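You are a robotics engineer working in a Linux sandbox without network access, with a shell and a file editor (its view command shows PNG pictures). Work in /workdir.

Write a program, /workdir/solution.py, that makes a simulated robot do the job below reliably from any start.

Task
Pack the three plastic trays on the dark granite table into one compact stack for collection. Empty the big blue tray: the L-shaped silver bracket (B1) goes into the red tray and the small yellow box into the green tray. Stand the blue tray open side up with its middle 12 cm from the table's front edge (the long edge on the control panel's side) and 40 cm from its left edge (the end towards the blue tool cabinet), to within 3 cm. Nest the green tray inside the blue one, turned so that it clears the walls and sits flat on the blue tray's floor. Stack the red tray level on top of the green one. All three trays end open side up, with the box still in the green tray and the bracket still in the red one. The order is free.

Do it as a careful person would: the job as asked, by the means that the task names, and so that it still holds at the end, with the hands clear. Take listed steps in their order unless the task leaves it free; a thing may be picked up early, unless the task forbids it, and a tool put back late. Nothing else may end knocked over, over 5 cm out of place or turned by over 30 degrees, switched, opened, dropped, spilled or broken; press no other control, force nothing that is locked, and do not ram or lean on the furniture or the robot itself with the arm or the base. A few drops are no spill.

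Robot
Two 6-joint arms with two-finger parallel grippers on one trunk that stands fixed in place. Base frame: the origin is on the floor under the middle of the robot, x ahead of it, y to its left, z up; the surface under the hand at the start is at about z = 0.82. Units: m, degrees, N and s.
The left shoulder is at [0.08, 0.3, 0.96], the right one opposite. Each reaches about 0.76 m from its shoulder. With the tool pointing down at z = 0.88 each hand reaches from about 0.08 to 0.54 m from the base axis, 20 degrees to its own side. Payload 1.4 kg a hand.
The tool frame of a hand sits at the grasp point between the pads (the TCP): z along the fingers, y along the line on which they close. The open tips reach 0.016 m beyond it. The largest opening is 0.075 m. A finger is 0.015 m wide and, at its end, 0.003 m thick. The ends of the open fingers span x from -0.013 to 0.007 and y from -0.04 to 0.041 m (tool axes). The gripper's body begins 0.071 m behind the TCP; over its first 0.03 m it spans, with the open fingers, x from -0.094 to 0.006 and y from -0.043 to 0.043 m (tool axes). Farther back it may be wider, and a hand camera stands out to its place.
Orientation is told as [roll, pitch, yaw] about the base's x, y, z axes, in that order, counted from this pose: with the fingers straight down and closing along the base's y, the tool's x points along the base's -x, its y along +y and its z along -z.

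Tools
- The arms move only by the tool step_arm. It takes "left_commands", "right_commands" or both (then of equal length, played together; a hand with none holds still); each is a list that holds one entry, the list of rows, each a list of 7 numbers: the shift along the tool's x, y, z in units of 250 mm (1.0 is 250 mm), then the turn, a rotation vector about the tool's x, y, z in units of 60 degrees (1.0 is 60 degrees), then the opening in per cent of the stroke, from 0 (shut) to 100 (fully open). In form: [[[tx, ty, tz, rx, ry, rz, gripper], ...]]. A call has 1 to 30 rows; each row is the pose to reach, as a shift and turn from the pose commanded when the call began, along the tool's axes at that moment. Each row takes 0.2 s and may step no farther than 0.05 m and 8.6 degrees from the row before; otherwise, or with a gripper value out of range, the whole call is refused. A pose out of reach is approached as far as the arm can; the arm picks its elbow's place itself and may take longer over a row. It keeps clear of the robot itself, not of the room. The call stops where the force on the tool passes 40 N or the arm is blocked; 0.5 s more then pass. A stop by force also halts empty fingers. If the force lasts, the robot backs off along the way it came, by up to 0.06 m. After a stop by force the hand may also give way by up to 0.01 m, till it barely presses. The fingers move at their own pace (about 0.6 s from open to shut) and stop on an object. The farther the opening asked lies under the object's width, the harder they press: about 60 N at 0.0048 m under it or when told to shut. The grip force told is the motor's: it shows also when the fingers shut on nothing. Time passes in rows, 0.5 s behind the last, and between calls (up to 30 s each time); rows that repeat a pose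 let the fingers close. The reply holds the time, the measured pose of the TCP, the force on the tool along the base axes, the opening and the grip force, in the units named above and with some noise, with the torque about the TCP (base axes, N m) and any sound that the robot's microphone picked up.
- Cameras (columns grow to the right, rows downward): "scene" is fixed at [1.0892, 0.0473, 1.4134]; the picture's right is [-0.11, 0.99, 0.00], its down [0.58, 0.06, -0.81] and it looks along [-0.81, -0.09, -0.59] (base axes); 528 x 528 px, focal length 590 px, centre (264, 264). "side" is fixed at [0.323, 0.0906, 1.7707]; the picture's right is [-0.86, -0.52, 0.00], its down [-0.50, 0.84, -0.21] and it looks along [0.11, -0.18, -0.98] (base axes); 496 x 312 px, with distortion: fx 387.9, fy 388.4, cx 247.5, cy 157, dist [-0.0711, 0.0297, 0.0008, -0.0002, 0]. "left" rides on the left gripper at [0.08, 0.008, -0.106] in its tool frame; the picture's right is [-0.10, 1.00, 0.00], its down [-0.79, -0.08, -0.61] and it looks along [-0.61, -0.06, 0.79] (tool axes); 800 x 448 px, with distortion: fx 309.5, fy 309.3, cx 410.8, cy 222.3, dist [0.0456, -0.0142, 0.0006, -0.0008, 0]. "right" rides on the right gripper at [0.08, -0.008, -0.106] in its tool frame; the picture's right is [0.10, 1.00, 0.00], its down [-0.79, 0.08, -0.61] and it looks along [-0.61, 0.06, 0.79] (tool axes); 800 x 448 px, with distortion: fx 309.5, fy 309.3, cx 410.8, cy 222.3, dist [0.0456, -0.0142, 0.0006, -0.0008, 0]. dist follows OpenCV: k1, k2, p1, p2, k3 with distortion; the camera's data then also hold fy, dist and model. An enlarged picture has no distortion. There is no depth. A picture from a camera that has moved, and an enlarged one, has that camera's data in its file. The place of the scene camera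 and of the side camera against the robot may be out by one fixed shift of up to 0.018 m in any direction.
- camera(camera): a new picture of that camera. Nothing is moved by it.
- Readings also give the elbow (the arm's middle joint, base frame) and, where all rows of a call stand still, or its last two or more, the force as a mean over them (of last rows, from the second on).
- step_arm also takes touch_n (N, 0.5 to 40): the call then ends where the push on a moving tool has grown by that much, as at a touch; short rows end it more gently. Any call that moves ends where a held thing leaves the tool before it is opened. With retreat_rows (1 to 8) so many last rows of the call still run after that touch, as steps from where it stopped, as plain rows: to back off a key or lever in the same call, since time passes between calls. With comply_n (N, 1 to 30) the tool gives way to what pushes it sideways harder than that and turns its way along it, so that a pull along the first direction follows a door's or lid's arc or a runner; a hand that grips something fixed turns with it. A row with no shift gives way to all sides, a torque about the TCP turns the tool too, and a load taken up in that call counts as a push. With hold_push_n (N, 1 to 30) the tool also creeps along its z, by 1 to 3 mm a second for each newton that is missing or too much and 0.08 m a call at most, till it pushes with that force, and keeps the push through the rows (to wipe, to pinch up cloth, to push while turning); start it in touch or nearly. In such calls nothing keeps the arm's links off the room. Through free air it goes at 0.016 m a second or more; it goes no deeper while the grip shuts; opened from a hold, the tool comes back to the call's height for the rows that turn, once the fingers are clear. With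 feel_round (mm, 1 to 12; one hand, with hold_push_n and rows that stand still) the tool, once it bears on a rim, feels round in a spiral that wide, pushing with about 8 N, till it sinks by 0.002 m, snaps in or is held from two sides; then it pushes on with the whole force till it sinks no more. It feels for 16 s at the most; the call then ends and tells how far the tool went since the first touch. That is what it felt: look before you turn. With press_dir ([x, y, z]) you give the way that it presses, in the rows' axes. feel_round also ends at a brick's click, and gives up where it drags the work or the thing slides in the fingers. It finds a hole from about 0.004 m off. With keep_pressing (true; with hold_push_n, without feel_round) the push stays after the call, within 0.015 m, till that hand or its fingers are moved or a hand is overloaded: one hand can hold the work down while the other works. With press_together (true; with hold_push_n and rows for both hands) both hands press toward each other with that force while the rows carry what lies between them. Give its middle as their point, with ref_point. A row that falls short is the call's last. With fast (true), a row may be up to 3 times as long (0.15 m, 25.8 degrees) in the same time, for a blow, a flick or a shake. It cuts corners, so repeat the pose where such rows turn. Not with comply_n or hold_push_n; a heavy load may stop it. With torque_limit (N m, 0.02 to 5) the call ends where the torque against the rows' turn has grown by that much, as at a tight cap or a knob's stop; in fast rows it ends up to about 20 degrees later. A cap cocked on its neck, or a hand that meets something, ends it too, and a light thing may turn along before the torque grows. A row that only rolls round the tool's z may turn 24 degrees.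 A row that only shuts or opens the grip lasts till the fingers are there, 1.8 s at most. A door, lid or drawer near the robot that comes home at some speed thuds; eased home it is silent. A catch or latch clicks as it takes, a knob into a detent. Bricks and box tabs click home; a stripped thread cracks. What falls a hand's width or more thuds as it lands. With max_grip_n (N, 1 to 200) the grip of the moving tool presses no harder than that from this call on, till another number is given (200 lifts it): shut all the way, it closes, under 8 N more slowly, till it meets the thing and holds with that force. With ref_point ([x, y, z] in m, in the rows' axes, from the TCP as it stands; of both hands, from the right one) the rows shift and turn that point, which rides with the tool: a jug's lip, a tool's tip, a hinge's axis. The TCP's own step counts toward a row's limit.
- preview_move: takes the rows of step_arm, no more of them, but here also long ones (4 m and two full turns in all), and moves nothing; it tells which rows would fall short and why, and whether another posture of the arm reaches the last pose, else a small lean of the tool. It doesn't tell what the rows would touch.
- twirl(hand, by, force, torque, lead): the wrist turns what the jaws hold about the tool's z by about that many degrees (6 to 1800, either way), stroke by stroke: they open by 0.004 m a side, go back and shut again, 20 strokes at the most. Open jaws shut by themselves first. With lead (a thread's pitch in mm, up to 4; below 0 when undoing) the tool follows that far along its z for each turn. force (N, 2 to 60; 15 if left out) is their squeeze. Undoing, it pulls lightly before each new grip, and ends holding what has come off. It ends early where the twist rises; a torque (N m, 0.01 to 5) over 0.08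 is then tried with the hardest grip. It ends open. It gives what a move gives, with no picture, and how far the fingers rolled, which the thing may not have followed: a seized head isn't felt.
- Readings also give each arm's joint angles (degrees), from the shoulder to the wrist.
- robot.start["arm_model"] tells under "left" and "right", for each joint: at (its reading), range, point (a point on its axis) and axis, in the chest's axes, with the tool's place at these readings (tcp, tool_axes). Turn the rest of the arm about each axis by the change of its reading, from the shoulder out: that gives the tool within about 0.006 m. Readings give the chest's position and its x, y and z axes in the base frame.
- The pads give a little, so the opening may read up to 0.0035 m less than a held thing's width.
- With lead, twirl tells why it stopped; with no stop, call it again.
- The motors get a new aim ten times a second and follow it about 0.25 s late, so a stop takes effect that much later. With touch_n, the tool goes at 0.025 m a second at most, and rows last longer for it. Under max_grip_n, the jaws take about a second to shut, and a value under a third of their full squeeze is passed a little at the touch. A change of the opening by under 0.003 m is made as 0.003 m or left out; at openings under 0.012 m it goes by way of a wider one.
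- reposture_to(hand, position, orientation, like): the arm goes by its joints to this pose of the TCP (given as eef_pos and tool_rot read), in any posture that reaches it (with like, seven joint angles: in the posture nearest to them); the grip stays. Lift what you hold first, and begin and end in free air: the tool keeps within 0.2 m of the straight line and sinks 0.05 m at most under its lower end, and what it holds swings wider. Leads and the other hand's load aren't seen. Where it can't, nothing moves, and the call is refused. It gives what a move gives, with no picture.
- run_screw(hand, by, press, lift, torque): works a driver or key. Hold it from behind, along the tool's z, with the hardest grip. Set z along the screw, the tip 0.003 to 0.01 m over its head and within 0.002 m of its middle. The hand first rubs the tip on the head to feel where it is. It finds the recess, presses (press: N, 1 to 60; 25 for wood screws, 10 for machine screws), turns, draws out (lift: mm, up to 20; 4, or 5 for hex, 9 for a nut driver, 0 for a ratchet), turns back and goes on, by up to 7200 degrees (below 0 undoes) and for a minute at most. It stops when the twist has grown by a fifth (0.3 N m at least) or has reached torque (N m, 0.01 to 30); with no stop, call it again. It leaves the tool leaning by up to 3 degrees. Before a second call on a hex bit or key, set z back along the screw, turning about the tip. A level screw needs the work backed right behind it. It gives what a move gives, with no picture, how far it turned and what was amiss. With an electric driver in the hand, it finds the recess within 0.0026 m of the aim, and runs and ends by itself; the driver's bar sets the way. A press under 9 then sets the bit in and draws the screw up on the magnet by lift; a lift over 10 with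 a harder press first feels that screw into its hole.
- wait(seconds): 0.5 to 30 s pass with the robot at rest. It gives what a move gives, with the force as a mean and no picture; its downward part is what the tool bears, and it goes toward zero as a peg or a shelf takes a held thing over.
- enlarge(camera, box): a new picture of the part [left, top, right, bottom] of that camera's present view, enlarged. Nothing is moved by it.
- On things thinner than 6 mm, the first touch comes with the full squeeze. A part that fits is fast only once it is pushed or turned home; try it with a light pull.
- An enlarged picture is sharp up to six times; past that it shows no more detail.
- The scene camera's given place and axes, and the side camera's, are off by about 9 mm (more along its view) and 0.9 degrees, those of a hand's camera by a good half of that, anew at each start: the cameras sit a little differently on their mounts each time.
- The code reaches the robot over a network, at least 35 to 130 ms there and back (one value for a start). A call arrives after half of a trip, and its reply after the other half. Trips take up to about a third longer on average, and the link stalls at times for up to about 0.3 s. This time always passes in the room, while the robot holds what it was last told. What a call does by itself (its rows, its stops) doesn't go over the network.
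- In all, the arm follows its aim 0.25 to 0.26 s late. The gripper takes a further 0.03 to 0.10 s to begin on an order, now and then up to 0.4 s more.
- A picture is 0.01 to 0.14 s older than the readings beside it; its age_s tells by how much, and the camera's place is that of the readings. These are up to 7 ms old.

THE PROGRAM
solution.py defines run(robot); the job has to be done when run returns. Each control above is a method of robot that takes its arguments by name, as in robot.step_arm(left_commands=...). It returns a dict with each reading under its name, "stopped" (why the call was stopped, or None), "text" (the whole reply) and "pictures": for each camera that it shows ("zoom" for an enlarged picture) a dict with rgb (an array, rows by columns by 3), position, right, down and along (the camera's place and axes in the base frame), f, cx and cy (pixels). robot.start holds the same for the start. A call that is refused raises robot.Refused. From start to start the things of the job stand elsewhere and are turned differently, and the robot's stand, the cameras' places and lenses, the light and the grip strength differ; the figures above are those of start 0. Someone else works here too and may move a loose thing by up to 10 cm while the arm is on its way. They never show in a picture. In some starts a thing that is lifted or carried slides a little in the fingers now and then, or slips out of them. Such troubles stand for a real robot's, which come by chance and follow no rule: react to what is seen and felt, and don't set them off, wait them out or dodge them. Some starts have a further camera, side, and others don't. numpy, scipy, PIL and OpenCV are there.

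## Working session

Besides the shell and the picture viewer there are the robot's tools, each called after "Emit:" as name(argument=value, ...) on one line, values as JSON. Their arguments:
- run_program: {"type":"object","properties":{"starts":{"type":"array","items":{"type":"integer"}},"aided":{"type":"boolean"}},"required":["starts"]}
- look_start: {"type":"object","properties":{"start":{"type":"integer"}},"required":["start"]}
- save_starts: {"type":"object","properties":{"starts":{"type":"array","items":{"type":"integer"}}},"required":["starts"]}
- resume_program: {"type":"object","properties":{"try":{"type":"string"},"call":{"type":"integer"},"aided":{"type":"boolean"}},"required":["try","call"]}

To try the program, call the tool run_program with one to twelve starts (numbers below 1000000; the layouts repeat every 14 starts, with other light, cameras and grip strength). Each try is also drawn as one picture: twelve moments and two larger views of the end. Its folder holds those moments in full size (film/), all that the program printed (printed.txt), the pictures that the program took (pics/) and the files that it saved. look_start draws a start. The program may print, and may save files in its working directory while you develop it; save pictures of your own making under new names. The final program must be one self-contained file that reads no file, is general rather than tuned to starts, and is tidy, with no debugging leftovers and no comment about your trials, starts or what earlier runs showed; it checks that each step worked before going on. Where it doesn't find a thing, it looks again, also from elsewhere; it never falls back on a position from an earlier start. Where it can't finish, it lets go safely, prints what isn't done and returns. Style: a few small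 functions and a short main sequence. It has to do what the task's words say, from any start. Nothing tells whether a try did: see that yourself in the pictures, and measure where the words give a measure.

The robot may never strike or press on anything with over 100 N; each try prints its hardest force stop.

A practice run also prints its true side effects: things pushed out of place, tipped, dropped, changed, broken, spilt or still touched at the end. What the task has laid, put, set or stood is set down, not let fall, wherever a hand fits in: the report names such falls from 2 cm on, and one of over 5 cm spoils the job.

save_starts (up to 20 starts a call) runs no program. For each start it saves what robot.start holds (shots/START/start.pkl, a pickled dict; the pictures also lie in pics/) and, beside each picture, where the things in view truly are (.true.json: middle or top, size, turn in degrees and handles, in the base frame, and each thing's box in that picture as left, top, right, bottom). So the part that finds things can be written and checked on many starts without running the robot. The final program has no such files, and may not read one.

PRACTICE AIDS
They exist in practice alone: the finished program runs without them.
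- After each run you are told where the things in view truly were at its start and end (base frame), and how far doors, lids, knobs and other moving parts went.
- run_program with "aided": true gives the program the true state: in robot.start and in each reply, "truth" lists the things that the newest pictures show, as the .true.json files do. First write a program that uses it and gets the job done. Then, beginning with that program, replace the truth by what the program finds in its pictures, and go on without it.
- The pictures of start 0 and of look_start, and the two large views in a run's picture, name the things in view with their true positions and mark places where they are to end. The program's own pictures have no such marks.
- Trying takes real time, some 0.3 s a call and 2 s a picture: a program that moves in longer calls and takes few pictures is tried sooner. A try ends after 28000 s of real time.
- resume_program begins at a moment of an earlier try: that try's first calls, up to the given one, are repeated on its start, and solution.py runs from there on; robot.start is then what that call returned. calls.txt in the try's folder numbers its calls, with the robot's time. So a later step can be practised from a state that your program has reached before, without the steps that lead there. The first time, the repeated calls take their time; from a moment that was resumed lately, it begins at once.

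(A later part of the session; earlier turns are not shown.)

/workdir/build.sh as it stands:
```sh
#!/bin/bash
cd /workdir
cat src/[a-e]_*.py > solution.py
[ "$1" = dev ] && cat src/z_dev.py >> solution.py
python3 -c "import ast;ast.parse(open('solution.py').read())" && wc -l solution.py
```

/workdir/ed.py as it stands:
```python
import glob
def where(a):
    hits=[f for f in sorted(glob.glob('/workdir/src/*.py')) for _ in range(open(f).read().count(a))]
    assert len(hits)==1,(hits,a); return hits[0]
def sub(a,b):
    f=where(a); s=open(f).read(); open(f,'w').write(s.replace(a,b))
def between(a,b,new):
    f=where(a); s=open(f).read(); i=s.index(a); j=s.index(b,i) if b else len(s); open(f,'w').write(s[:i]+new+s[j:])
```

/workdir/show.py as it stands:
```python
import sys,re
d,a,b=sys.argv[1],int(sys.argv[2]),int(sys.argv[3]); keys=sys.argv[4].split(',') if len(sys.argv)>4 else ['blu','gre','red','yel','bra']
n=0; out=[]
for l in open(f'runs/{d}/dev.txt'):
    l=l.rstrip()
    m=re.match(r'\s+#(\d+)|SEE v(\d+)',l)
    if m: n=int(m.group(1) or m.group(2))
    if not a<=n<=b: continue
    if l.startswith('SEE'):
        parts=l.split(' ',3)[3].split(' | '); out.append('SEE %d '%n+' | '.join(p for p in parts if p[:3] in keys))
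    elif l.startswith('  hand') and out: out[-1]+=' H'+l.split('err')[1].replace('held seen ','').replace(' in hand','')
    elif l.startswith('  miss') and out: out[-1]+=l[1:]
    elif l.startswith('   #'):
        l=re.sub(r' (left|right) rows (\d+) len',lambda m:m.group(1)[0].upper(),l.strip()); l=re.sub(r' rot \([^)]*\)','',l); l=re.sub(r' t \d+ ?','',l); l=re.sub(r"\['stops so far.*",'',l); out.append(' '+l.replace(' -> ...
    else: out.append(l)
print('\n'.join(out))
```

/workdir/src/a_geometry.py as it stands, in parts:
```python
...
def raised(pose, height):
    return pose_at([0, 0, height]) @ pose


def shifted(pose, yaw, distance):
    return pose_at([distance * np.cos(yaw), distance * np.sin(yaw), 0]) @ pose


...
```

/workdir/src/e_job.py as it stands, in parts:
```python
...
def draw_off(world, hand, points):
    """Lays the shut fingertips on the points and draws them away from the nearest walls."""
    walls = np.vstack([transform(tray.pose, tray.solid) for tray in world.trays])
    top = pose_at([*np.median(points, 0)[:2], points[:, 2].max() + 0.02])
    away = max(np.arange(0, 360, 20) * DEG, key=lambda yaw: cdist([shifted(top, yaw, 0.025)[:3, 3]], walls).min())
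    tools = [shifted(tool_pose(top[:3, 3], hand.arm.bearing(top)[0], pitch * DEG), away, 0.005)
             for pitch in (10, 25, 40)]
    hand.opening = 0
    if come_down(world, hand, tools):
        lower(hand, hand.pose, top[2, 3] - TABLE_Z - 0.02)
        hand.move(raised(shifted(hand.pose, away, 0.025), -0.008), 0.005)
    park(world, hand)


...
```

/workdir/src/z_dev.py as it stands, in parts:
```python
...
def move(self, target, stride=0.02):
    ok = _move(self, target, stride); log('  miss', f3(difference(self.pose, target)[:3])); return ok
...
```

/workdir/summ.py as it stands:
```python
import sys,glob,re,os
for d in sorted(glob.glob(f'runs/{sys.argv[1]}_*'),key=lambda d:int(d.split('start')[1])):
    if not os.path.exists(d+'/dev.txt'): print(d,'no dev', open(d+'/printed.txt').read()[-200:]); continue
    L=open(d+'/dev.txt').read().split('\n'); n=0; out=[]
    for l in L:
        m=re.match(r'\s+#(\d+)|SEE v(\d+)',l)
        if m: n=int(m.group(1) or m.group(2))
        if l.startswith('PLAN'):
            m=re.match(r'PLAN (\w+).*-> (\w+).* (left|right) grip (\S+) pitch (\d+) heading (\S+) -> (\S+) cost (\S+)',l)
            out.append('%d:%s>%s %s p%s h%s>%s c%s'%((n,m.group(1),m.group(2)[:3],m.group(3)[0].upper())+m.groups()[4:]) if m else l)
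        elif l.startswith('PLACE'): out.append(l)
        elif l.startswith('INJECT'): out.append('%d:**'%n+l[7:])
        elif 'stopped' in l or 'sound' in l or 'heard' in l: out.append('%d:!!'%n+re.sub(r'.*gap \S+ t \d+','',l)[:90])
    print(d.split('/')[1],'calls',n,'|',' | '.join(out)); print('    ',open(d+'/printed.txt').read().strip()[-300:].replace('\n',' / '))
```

```bash
cd /workdir && grep -a '^INJECT' runs/026_*/dev.txt; n=$(grep -a -m1 '^INJECT' runs/026_start5/dev.txt | sed 's/.*@\([0-9]*\).*/\1/'); python3 show.py 026_start5 $((n+1)) $((n+9)) yel | cut -c1-130
```

```text
runs/026_start12/dev.txt:INJECT @36 sty (0,16,0) -1 T0 inc (1,0,0) 0 T0
runs/026_start12/dev.txt:INJECT @49 ang (-7,-3,0) 1 T0 inc (0,0,0) 0 T0
runs/026_start12/dev.txt:INJECT @62 sty (-7,7,0) -1 T0 inc (0,0,0) 0 T0
runs/026_start12/dev.txt:INJECT @75 ang (-6,-4,0) 0 T0 inc (0,0,0) 0 T0
runs/026_start5/dev.txt:INJECT @36 sty (-7,14,0) 0 T0 inc (0,0,0) 0 T0
runs/026_start5/dev.txt:INJECT @49 ang (-6,-4,0) 1 T0 inc (0,0,0) 0 T0
runs/026_start5/dev.txt:INJECT @62 sty (-10,9,0) 0 T0 inc (0,0,0) 0 T0
runs/026_start5/dev.txt:INJECT @75 ang (-10,-2,0) 0 T0 inc (0,0,0) 0 T0
 #37R 412 g0(492,-3,908) F (-6,-5,-1) 0.0 miss (1,-1,-3)
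SEE 38 yel* (495,-7,4) -180 t0 e(-0,2,0)1 T0 H (-2,5,1) (3,-1,-1)
 #39R 41 g0(494,-7,860) F (6,3,1) 0.0 miss (1,1,1)
 #40R 18 g0(495,-7,854) F (1,0,3) 0.0 miss (1,0,1)
 #41R 6 g0(497,-6,853) F (2,2,3) 0.0 miss (3,1,6)
 #42R 27 g0(487,10,853) F (6,2,3) 0.0 miss (9,1,8)
 #43R 43 g0(475,7,875) F (0,-1,-2) 0.0 miss (-12,-3,-19)
 #44R 19 g0(475,8,894) F (7,5,-2) 0.0 miss (0,1,0)
 #45R 421 g100(364,-376,1026) F (-4,2,-2) 74.5 miss (2,-1,-3)
```

```bash
cd /workdir && python3 - <<'E'
from ed import *
sub("hand.move(raised(shifted(hand.pose, away, 0.025), -0.008), 0.005)","hand.move(raised(shifted(hand.pose, away, 0.03), -0.008), 0.005)")
E
sed -i "s/^INJECT, RNG, DONE, FUSE = '[a-z ]*'/INJECT, RNG, DONE, FUSE = 'shift'/" src/z_dev.py && ./build.sh dev && cp -r src src_bak5
```

```text
1472 solution.py
```

Emit:
run_program(starts=[3,7,8,10,13], aided=true)

```text
start 3: the program ran to its end; ended at 215 s after 147 calls; force stops 0; side effects: none; picture: runs/027_start3/film.png
truly, at the start (base frame, m): angle bracket middle [0.624, 0.011, 0.831], turned -90.0 degrees; reject tray middle [0.493, 0.28, 0.837], turned 39.0 degrees; stylus box middle [0.621, -0.079, 0.832], turned 0.0 degrees; pass tray middle [0.487, -0.226, 0.837], turned -33.0 degrees; incoming tray middle [0.591, -0.017, 0.834], turned -90.0 degrees; granite table middle [0.95, -0.43, 0.755], turned -90.0 degrees; program dial middle [0.64, -0.294, 0.852], turned to 0.0 degrees (shut 0.0, open 150.0); speed dial middle [0.64, -0.228, 0.852], turned to 75.0 degrees (shut 0.0, open 150.0); minus y key middle [0.646, -0.378, 0.847], slid to -0.0 (shut 0.0, open 0.003); minus x key middle [0.676, -0.348, 0.847], slid to -0.0 (shut 0.0, open 0.003); down key middle [0.654, -0.454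, 0.847], slid to -0.0 (shut 0.0, open 0.003); plus x key middle [0.676, -0.408, 0.847], slid to -0.0 (shut 0.0, open 0.003); back light switch middle [0.706, -0.29, 0.846], turned to -11.0 degrees (shut -11.0, open 11.0); dome light switch middle [0.706, -0.255, 0.846], turned to -11.0 degrees (shut -11.0, open 11.0); plus y key middle [0.706, -0.378, 0.847], slid to -0.0 (shut 0.0, open 0.003); ring light switch middle [0.706, -0.22, 0.846], turned to 11.0 degrees (shut -11.0, open 11.0)
truly, at the end (base frame, m): angle bracket middle [0.466, -0.003, 0.87], turned -134.0 degrees; reject tray middle [0.465, 0.008, 0.876], turned 0.0 degrees; stylus box middle [0.464, 0.006, 0.836], turned -45.0 degrees; pass tray middle [0.464, 0.007, 0.841], turned -90.0 degrees; incoming tray middle [0.462, 0.005, 0.834], turned -90.0 degrees; granite table middle [0.95, -0.43, 0.755], turned -90.0 degrees; minus y key middle [0.646, -0.378, 0.847], slid to -0.0 (shut 0.0, open 0.003); program dial middle [0.64, -0.294, 0.852], turned to 0.0 degrees (shut 0.0, open 150.0); down key middle [0.654, -0.454, 0.847], slid to -0.0 (shut 0.0, open 0.003); park key middle [0.654, -0.5, 0.847], slid to -0.0 (shut 0.0, open 0.003); speed dial middle [0.64, -0.228, 0.852], turned to 75.0 degrees (shut 0.0, open 150.0); plus x key middle [0.676, -0.408, 0.847], slid to -0.0 (shut 0.0, open 0.003); minus x key middle [0.676, -0.348, 0.847], slid to -0.0 (shut 0.0, open 0.003); run key middle [0.654, -0.54, 0.847], slid to -0.0 (shut 0.0, open 0.003); plus y key middle [0.706, -0.378, 0.847], slid to -0.0 (shut 0.0, open 0.003); up key middle [0.701, -0.454, 0.847], slid to -0.0 (shut 0.0, open 0.003)
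truly, parts that move: program dial turns from 0 (shut) to 150 (open) degrees: 0 at the start, 0 to 0 on the way, 0 at the end; speed dial turns from 0 (shut) to 150 (open) degrees: 75 at the start, 75 to 75 on the way, 75 at the end; minus y key slides from 0 (shut) to 3 (open) mm: -0 at the start, -0 to -0 on the way, -0 at the end; minus x key slides from 0 (shut) to 3 (open) mm: -0 at the start, -0 to -0 on the way, -0 at the end; down key slides from 0 (shut) to 3 (open) mm: -0 at the start, -0 to -0 on the way, -0 at the end; plus x key slides from 0 (shut) to 3 (open) mm: -0 at the start, -0 to -0 on the way, -0 at the end; back light switch turns from -11 (shut) to 11 (open) degrees: -11 at the start, -11 to -11 on the way, -11 at the end; dome light switch turns from -11 (shut) to 11 (open) degrees: -11 at the start, -11 to -11 on the way, -11 at the end
The trays are stacked, with the box in the green one and the bracket in the red one.

start 7: the program ran to its end; ended at 269 s after 178 calls; force stops 0; side effects: none; picture: runs/027_start7/film.png
truly, at the start (base frame, m): angle bracket middle [0.569, -0.041, 0.831], turned -90.0 degrees; reject tray middle [0.47, 0.185, 0.837], turned 0.0 degrees; stylus box middle [0.566, -0.131, 0.832], turned 0.0 degrees; pass tray middle [0.481, -0.322, 0.837], turned -11.0 degrees; incoming tray middle [0.536, -0.069, 0.834], turned -90.0 degrees; granite table middle [0.95, -0.48, 0.755], turned -90.0 degrees; speed dial middle [0.64, -0.278, 0.852], turned to 75.0 degrees (shut 0.0, open 150.0); program dial middle [0.64, -0.344, 0.852], turned to 0.0 degrees (shut 0.0, open 150.0); minus y key middle [0.646, -0.428, 0.847], slid to -0.0 (shut 0.0, open 0.003); minus x key middle [0.676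, -0.398, 0.847], slid to -0.0 (shut 0.0, open 0.003); dome light switch middle [0.706, -0.305, 0.846], turned to -11.0 degrees (shut -11.0, open 11.0); back light switch middle [0.706, -0.34, 0.846], turned to -11.0 degrees (shut -11.0, open 11.0); ring light switch middle [0.706, -0.27, 0.846], turned to 11.0 degrees (shut -11.0, open 11.0); plus x key middle [0.676, -0.458, 0.847], slid to -0.0 (shut 0.0, open 0.003); down key middle [0.654, -0.504, 0.847], slid to -0.0 (shut 0.0, open 0.003); plus y key middle [0.706, -0.428, 0.847], slid to -0.0 (shut 0.0, open 0.003)
truly, at the end (base frame, m): angle bracket middle [0.481, -0.043, 0.87], turned -1.0 degrees; reject tray middle [0.469, -0.046, 0.876], turned 1.0 degrees; stylus box middle [0.462, -0.044, 0.836], turned 90.0 degrees; pass tray middle [0.464, -0.045, 0.841], turned 91.0 degrees; incoming tray middle [0.463, -0.045, 0.834], turned -89.0 degrees; granite table middle [0.95, -0.48, 0.755], turned -90.0 degrees; program dial middle [0.64, -0.344, 0.852], turned to 0.0 degrees (shut 0.0, open 150.0); speed dial middle [0.64, -0.278, 0.852], turned to 75.0 degrees (shut 0.0, open 150.0); minus y key middle [0.646, -0.428, 0.847], slid to -0.0 (shut 0.0, open 0.003); minus x key middle [0.676, -0.398, 0.847], slid to -0.0 (shut 0.0, open 0.003); down key middle [0.654, -0.504, 0.847], slid to -0.0 (shut 0.0, open 0.003); plus x key middle [0.676, -0.458, 0.847], slid to -0.0 (shut 0.0, open 0.003); back light switch middle [0.706, -0.34, 0.846], turned to -11.0 degrees (shut -11.0, open 11.0); dome light switch middle [0.706, -0.305, 0.846], turned to -11.0 degrees (shut -11.0, open 11.0); park key middle [0.654, -0.55, 0.847], slid to -0.0 (shut 0.0, open 0.003); plus y key middle [0.706, -0.428, 0.847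], slid to -0.0 (shut 0.0, open 0.003)
truly, parts that move: speed dial turns from 0 (shut) to 150 (open) degrees: 75 at the start, 75 to 75 on the way, 75 at the end; program dial turns from 0 (shut) to 150 (open) degrees: 0 at the start, 0 to 0 on the way, 0 at the end; minus y key slides from 0 (shut) to 3 (open) mm: -0 at the start, -0 to -0 on the way, -0 at the end; minus x key slides from 0 (shut) to 3 (open) mm: -0 at the start, -0 to -0 on the way, -0 at the end; dome light switch turns from -11 (shut) to 11 (open) degrees: -11 at the start, -11 to -11 on the way, -11 at the end; back light switch turns from -11 (shut) to 11 (open) degrees: -11 at the start, -11 to -11 on the way, -11 at the end; ring light switch turns from -11 (shut) to 11 (open) degrees: 11 at the start, 11 to 11 on the way, 11 at the end; plus x key slides from 0 (shut) to 3 (open) mm: -0 at the start, -0 to -0 on the way, -0 at the end
The trays are stacked, with the box in the green one and the bracket in the red one.

start 8: the program ran to its end; ended at 222 s after 155 calls; force stops 0; side effects: none; picture: runs/027_start8/film.png
truly, at the start (base frame, m): angle bracket middle [0.621, 0.002, 0.831], turned -90.0 degrees; reject tray middle [0.474, 0.158, 0.837], turned -17.0 degrees; stylus box middle [0.618, -0.088, 0.832], turned 0.0 degrees; pass tray middle [0.535, -0.336, 0.837], turned 13.0 degrees; incoming tray middle [0.588, -0.026, 0.834], turned -90.0 degrees; granite table middle [1.0, -0.48, 0.755], turned -90.0 degrees; speed dial middle [0.69, -0.278, 0.852], turned to 75.0 degrees (shut 0.0, open 150.0); program dial middle [0.69, -0.344, 0.852], turned to 0.0 degrees (shut 0.0, open 150.0); minus y key middle [0.696, -0.428, 0.847], slid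 to -0.0 (shut 0.0, open 0.003); minus x key middle [0.726, -0.398, 0.847], slid to -0.0 (shut 0.0, open 0.003); dome light switch middle [0.756, -0.305, 0.846], turned to -11.0 degrees (shut -11.0, open 11.0); ring light switch middle [0.756, -0.27, 0.846], turned to 11.0 degrees (shut -11.0, open 11.0); back light switch middle [0.756, -0.34, 0.846], turned to -11.0 degrees (shut -11.0, open 11.0); plus x key middle [0.726, -0.458, 0.847], slid to -0.0 (shut 0.0, open 0.003); down key middle [0.704, -0.504, 0.847], slid to -0.0 (shut 0.0, open 0.003); plus y key middle [0.756, -0.428, 0.847], slid to -0.0 (shut 0.0, open 0.003)
truly, at the end (base frame, m): angle bracket middle [0.528, -0.049, 0.87], turned -90.0 degrees; reject tray middle [0.515, -0.044, 0.876], turned 0.0 degrees; stylus box middle [0.514, -0.039, 0.836], turned 89.0 degrees; pass tray middle [0.513, -0.043, 0.841], turned 90.0 degrees; incoming tray middle [0.514, -0.044, 0.834], turned -90.0 degrees; granite table middle [1.0, -0.48, 0.755], turned -90.0 degrees; program dial middle [0.69, -0.344, 0.852], turned to 0.0 degrees (shut 0.0, open 150.0); minus y key middle [0.696, -0.428, 0.847], slid to -0.0 (shut 0.0, open 0.003); speed dial middle [0.69, -0.278, 0.852], turned to 75.0 degrees (shut 0.0, open 150.0); down key middle [0.704, -0.504, 0.847], slid to -0.0 (shut 0.0, open 0.003); minus x key middle [0.726, -0.398, 0.847], slid to -0.0 (shut 0.0, open 0.003); plus x key middle [0.726, -0.458, 0.847], slid to -0.0 (shut 0.0, open 0.003); park key middle [0.704, -0.55, 0.847], slid to -0.0 (shut 0.0, open 0.003); back light switch middle [0.756, -0.34, 0.846], turned to -11.0 degrees (shut -11.0, open 11.0); plus y key middle [0.756, -0.428, 0.847], slid to -0.0 (shut 0.0, open 0.003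); dome light switch middle [0.756, -0.305, 0.846], turned to -11.0 degrees (shut -11.0, open 11.0)
truly, parts that move: speed dial turns from 0 (shut) to 150 (open) degrees: 75 at the start, 75 to 75 on the way, 75 at the end; program dial turns from 0 (shut) to 150 (open) degrees: 0 at the start, 0 to 0 on the way, 0 at the end; minus y key slides from 0 (shut) to 3 (open) mm: -0 at the start, -0 to -0 on the way, -0 at the end; minus x key slides from 0 (shut) to 3 (open) mm: -0 at the start, -0 to -0 on the way, -0 at the end; dome light switch turns from -11 (shut) to 11 (open) degrees: -11 at the start, -11 to -11 on the way, -11 at the end; ring light switch turns from -11 (shut) to 11 (open) degrees: 11 at the start, 11 to 11 on the way, 11 at the end; back light switch turns from -11 (shut) to 11 (open) degrees: -11 at the start, -11 to -11 on the way, -11 at the end; plus x key slides from 0 (shut) to 3 (open) mm: -0 at the start, -0 to -0 on the way, -0 at the end
The trays are stacked, with the box in the green one and the bracket in the red one.

start 10: the program ran to its end; ended at 228 s after 161 calls; force stops 0; side effects: none; picture: runs/027_start10/film.png
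truly, at the start (base frame, m): angle bracket middle [0.589, 0.063, 0.831], turned -90.0 degrees; reject tray middle [0.51, 0.28, 0.837], turned 69.0 degrees; stylus box middle [0.586, -0.027, 0.832], turned 0.0 degrees; pass tray middle [0.466, -0.184, 0.837], turned 128.0 degrees; incoming tray middle [0.556, 0.035, 0.834], turned -90.0 degrees; granite table middle [0.9, -0.38, 0.755], turned -90.0 degrees; program dial middle [0.59, -0.244, 0.852], turned to 0.0 degrees (shut 0.0, open 150.0); minus y key middle [0.596, -0.328, 0.847], slid to -0.0 (shut 0.0, open 0.003); speed dial middle [0.59, -0.178, 0.852], turned to 75.0 degrees (shut 0.0, open 150.0); minus x key middle [0.626, -0.298, 0.847], slid to -0.0 (shut 0.0, open 0.003); down key middle [0.604, -0.404, 0.847], slid to -0.0 (shut 0.0, open 0.003); park key middle [0.604, -0.45, 0.847], slid to -0.0 (shut 0.0, open 0.003); plus y key middle [0.656, -0.328, 0.847], slid to -0.0 (shut 0.0, open 0.003); back light switch middle [0.656, -0.24, 0.846], turned to -11.0 degrees (shut -11.0, open 11.0); up key middle [0.651, -0.404, 0.847], slid to -0.0 (shut 0.0, open 0.003); dome light switch middle [0.656, -0.205, 0.846], turned to -11.0 degrees (shut -11.0, open 11.0)
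truly, at the end (base frame, m): angle bracket middle [0.423, 0.037, 0.87], turned -92.0 degrees; reject tray middle [0.415, 0.049, 0.876], turned -1.0 degrees; stylus box middle [0.418, 0.053, 0.836], turned -1.0 degrees; pass tray middle [0.416, 0.054, 0.841], turned 90.0 degrees; incoming tray middle [0.413, 0.053, 0.834], turned -90.0 degrees; granite table middle [0.9, -0.38, 0.755], turned -90.0 degrees; minus y key middle [0.596, -0.328, 0.847], slid to -0.0 (shut 0.0, open 0.003); down key middle [0.604, -0.404, 0.847], slid to -0.0 (shut 0.0, open 0.003); program dial middle [0.59, -0.244, 0.852], turned to 0.0 degrees (shut 0.0, open 150.0); park key middle [0.604, -0.45, 0.847], slid to -0.0 (shut 0.0, open 0.003); plus x key middle [0.626, -0.358, 0.847], slid to -0.0 (shut 0.0, open 0.003); minus x key middle [0.626, -0.298, 0.847], slid to -0.0 (shut 0.0, open 0.003); run key middle [0.604, -0.49, 0.847], slid to -0.0 (shut 0.0, open 0.003); speed dial middle [0.59, -0.178, 0.852], turned to 75.0 degrees (shut 0.0, open 150.0); up key middle [0.651, -0.404, 0.847], slid to -0.0 (shut 0.0, open 0.003); plus y key middle [0.656, -0.328, 0.847], slid to -0.0 (shut 0.0, open 0.003)
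truly, parts that move: program dial turns from 0 (shut) to 150 (open) degrees: 0 at the start, 0 to 0 on the way, 0 at the end; minus y key slides from 0 (shut) to 3 (open) mm: -0 at the start, -0 to -0 on the way, -0 at the end; speed dial turns from 0 (shut) to 150 (open) degrees: 75 at the start, 75 to 75 on the way, 75 at the end; minus x key slides from 0 (shut) to 3 (open) mm: -0 at the start, -0 to -0 on the way, -0 at the end; down key slides from 0 (shut) to 3 (open) mm: -0 at the start, -0 to -0 on the way, -0 at the end; park key slides from 0 (shut) to 3 (open) mm: -0 at the start, -0 to -0 on the way, -0 at the end; plus y key slides from 0 (shut) to 3 (open) mm: -0 at the start, -0 to -0 on the way, -0 at the end; back light switch turns from -11 (shut) to 11 (open) degrees: -11 at the start, -11 to -11 on the way, -11 at the end
The trays are stacked, with the box in the green one and the bracket in the red one.

start 13: the program ran to its end; ended at 237 s after 175 calls; force stops 0; side effects: none; picture: runs/027_start13/film.png
truly, at the start (base frame, m): angle bracket middle [0.619, 0.044, 0.831], turned -90.0 degrees; reject tray middle [0.528, 0.302, 0.837], turned -29.0 degrees; stylus box middle [0.616, -0.046, 0.832], turned 0.0 degrees; pass tray middle [0.529, -0.184, 0.837], turned 87.0 degrees; incoming tray middle [0.586, 0.016, 0.834], turned -90.0 degrees; granite table middle [0.95, -0.43, 0.755], turned -90.0 degrees; program dial middle [0.64, -0.294, 0.852], turned to 0.0 degrees (shut 0.0, open 150.0); speed dial middle [0.64, -0.228, 0.852], turned to 75.0 degrees (shut 0.0, open 150.0); minus y key middle [0.646, -0.378, 0.847], slid to -0.0 (shut 0.0, open 0.003); minus x key middle [0.676, -0.348, 0.847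], slid to -0.0 (shut 0.0, open 0.003); plus x key middle [0.676, -0.408, 0.847], slid to -0.0 (shut 0.0, open 0.003); down key middle [0.654, -0.454, 0.847], slid to -0.0 (shut 0.0, open 0.003); back light switch middle [0.706, -0.29, 0.846], turned to -11.0 degrees (shut -11.0, open 11.0); dome light switch middle [0.706, -0.255, 0.846], turned to -11.0 degrees (shut -11.0, open 11.0); plus y key middle [0.706, -0.378, 0.847], slid to -0.0 (shut 0.0, open 0.003); ring light switch middle [0.706, -0.22, 0.846], turned to 11.0 degrees (shut -11.0, open 11.0)
truly, at the end (base frame, m): angle bracket middle [0.466, 0.018, 0.87], turned 44.0 degrees; reject tray middle [0.463, 0.006, 0.876], turned 0.0 degrees; stylus box middle [0.465, 0.004, 0.836], turned -1.0 degrees; pass tray middle [0.463, 0.006, 0.841], turned 90.0 degrees; incoming tray middle [0.464, 0.004, 0.834], turned -90.0 degrees; granite table middle [0.95, -0.43, 0.755], turned -90.0 degrees; minus y key middle [0.646, -0.378, 0.847], slid to -0.0 (shut 0.0, open 0.003); program dial middle [0.64, -0.294, 0.852], turned to 0.0 degrees (shut 0.0, open 150.0); down key middle [0.654, -0.454, 0.847], slid to -0.0 (shut 0.0, open 0.003); speed dial middle [0.64, -0.228, 0.852], turned to 75.0 degrees (shut 0.0, open 150.0); minus x key middle [0.676, -0.348, 0.847], slid to -0.0 (shut 0.0, open 0.003); plus x key middle [0.676, -0.408, 0.847], slid to -0.0 (shut 0.0, open 0.003); park key middle [0.654, -0.5, 0.847], slid to -0.0 (shut 0.0, open 0.003); run key middle [0.654, -0.54, 0.847], slid to -0.0 (shut 0.0, open 0.003); plus y key middle [0.706, -0.378, 0.847], slid to -0.0 (shut 0.0, open 0.003); up key middle [0.701, -0.454, 0.847], slid to -0.0 (shut 0.0, open 0.003)
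truly, parts that move: program dial turns from 0 (shut) to 150 (open) degrees: 0 at the start, 0 to 0 on the way, 0 at the end; speed dial turns from 0 (shut) to 150 (open) degrees: 75 at the start, 75 to 75 on the way, 75 at the end; minus y key slides from 0 (shut) to 3 (open) mm: -0 at the start, -0 to -0 on the way, -0 at the end; minus x key slides from 0 (shut) to 3 (open) mm: -0 at the start, -0 to -0 on the way, -0 at the end; plus x key slides from 0 (shut) to 3 (open) mm: -0 at the start, -0 to -0 on the way, -0 at the end; down key slides from 0 (shut) to 3 (open) mm: -0 at the start, -0 to -0 on the way, -0 at the end; back light switch turns from -11 (shut) to 11 (open) degrees: -11 at the start, -11 to -11 on the way, -11 at the end; dome light switch turns from -11 (shut) to 11 (open) degrees: -11 at the start, -11 to -11 on the way, -11 at the end
The trays are stacked, with the box in the green one and the bracket in the red one.
```

```bash
cd /workdir && python3 summ.py 027 | sed 's/ p[0-9]* h[-0-9>]* c[0-9.]*//g' | cut -c1-600
```

```text
027_start3 calls 147 | PLACE (462,5,820) 90.1 (2,5) | 12:blue>Non R | 12:**shift blue tray 54 | 20:blue>Non R | 42:bracket>Non L | 42:bracket>red L | 49:**shift red tray 73 | 68:yellow>Non R | 68:yellow>gre R | 75:**shift green tray 23 | 95:green>blu R | 95:**shift green tray 25 | 121:red>gre L
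     The trays are stacked, with the box in the green one and the bracket in the red one.
027_start7 calls 178 | PLACE (462,-44,820) 89.8 (2,6) | 12:blue>Non R | 34:bracket>Non R | 34:bracket>red L | 57:yellow>Non R | 57:yellow>gre R | 80:green>blu R | 80:**shift green tray 45 | 90:green>blu R | 119:green>blu R | 141:red>gre L | 141:**shift red tray 51 | 149:red>gre L
     The trays are stacked, with the box in the green one and the bracket in the red one.
027_start8 calls 155 | PLACE (513,-44,820) 90.1 (3,6) | 12:blue>Non R | 12:**shift blue tray 69 | 20:blue>Non R | 43:bracket>Non R | 43:bracket>red L | 50:**shift red tray 67 | 70:yellow>Non R | 70:yellow>gre R | 93:green>blu R | 118:red>gre L | 118:**shift red tray 56 | 126:red>gre L
     The trays are stacked, with the box in the green one and the bracket in the red one.
027_start10 calls 161 | PLACE (410,53,820) 90.5 (0,3) | 12:blue>Non L | 12:**shift blue tray 80 | 20:blue>Non L | 43:bracket>Non L | 43:bracket>red L | 66:yellow>Non R | 66:yellow>gre R | 73:**shift green tray 24 | 92:green>blu R | 92:**shift green tray 68 | 100:green>blu R | 127:red>gre L | 127:**shift red tray 31 | 135:red>gre L
     The trays are stacked, with the box in the green one and the bracket in the red one.
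027_start13 calls 175 | PLACE (463,4,820) 90.3 (3,4) | 12:blue>Non L | 12:**shift blue tray 85 | 20:blue>Non L | 46:bracket>Non L | 46:bracket>red L | 55:**shift red tray 89 | 74:yellow>Non R | 74:yellow>gre R | 81:**shift green tray 41 | 100:green>blu R | 100:**shift green tray 88 | 108:green>blu R | 137:red>gre L | 137:**shift red tray 71 | 145:red>gre L
     The trays are stacked, with the box in the green one and the bracket in the red one.
```

```bash
cd /workdir && ./build.sh && wc -l solution.py && awk 'length>120' solution.py | head && grep -n -i "inject\|debug\|truth\|start0\|trial" solution.py | head; cat build.sh
```

```text
1360 solution.py
1360 solution.py
#!/bin/bash
cd /workdir
cat src/[a-e]_*.py > solution.py
[ "$1" = dev ] && cat src/z_dev.py >> solution.py
python3 -c "import ast;ast.parse(open('solution.py').read())" && wc -l solution.py
```

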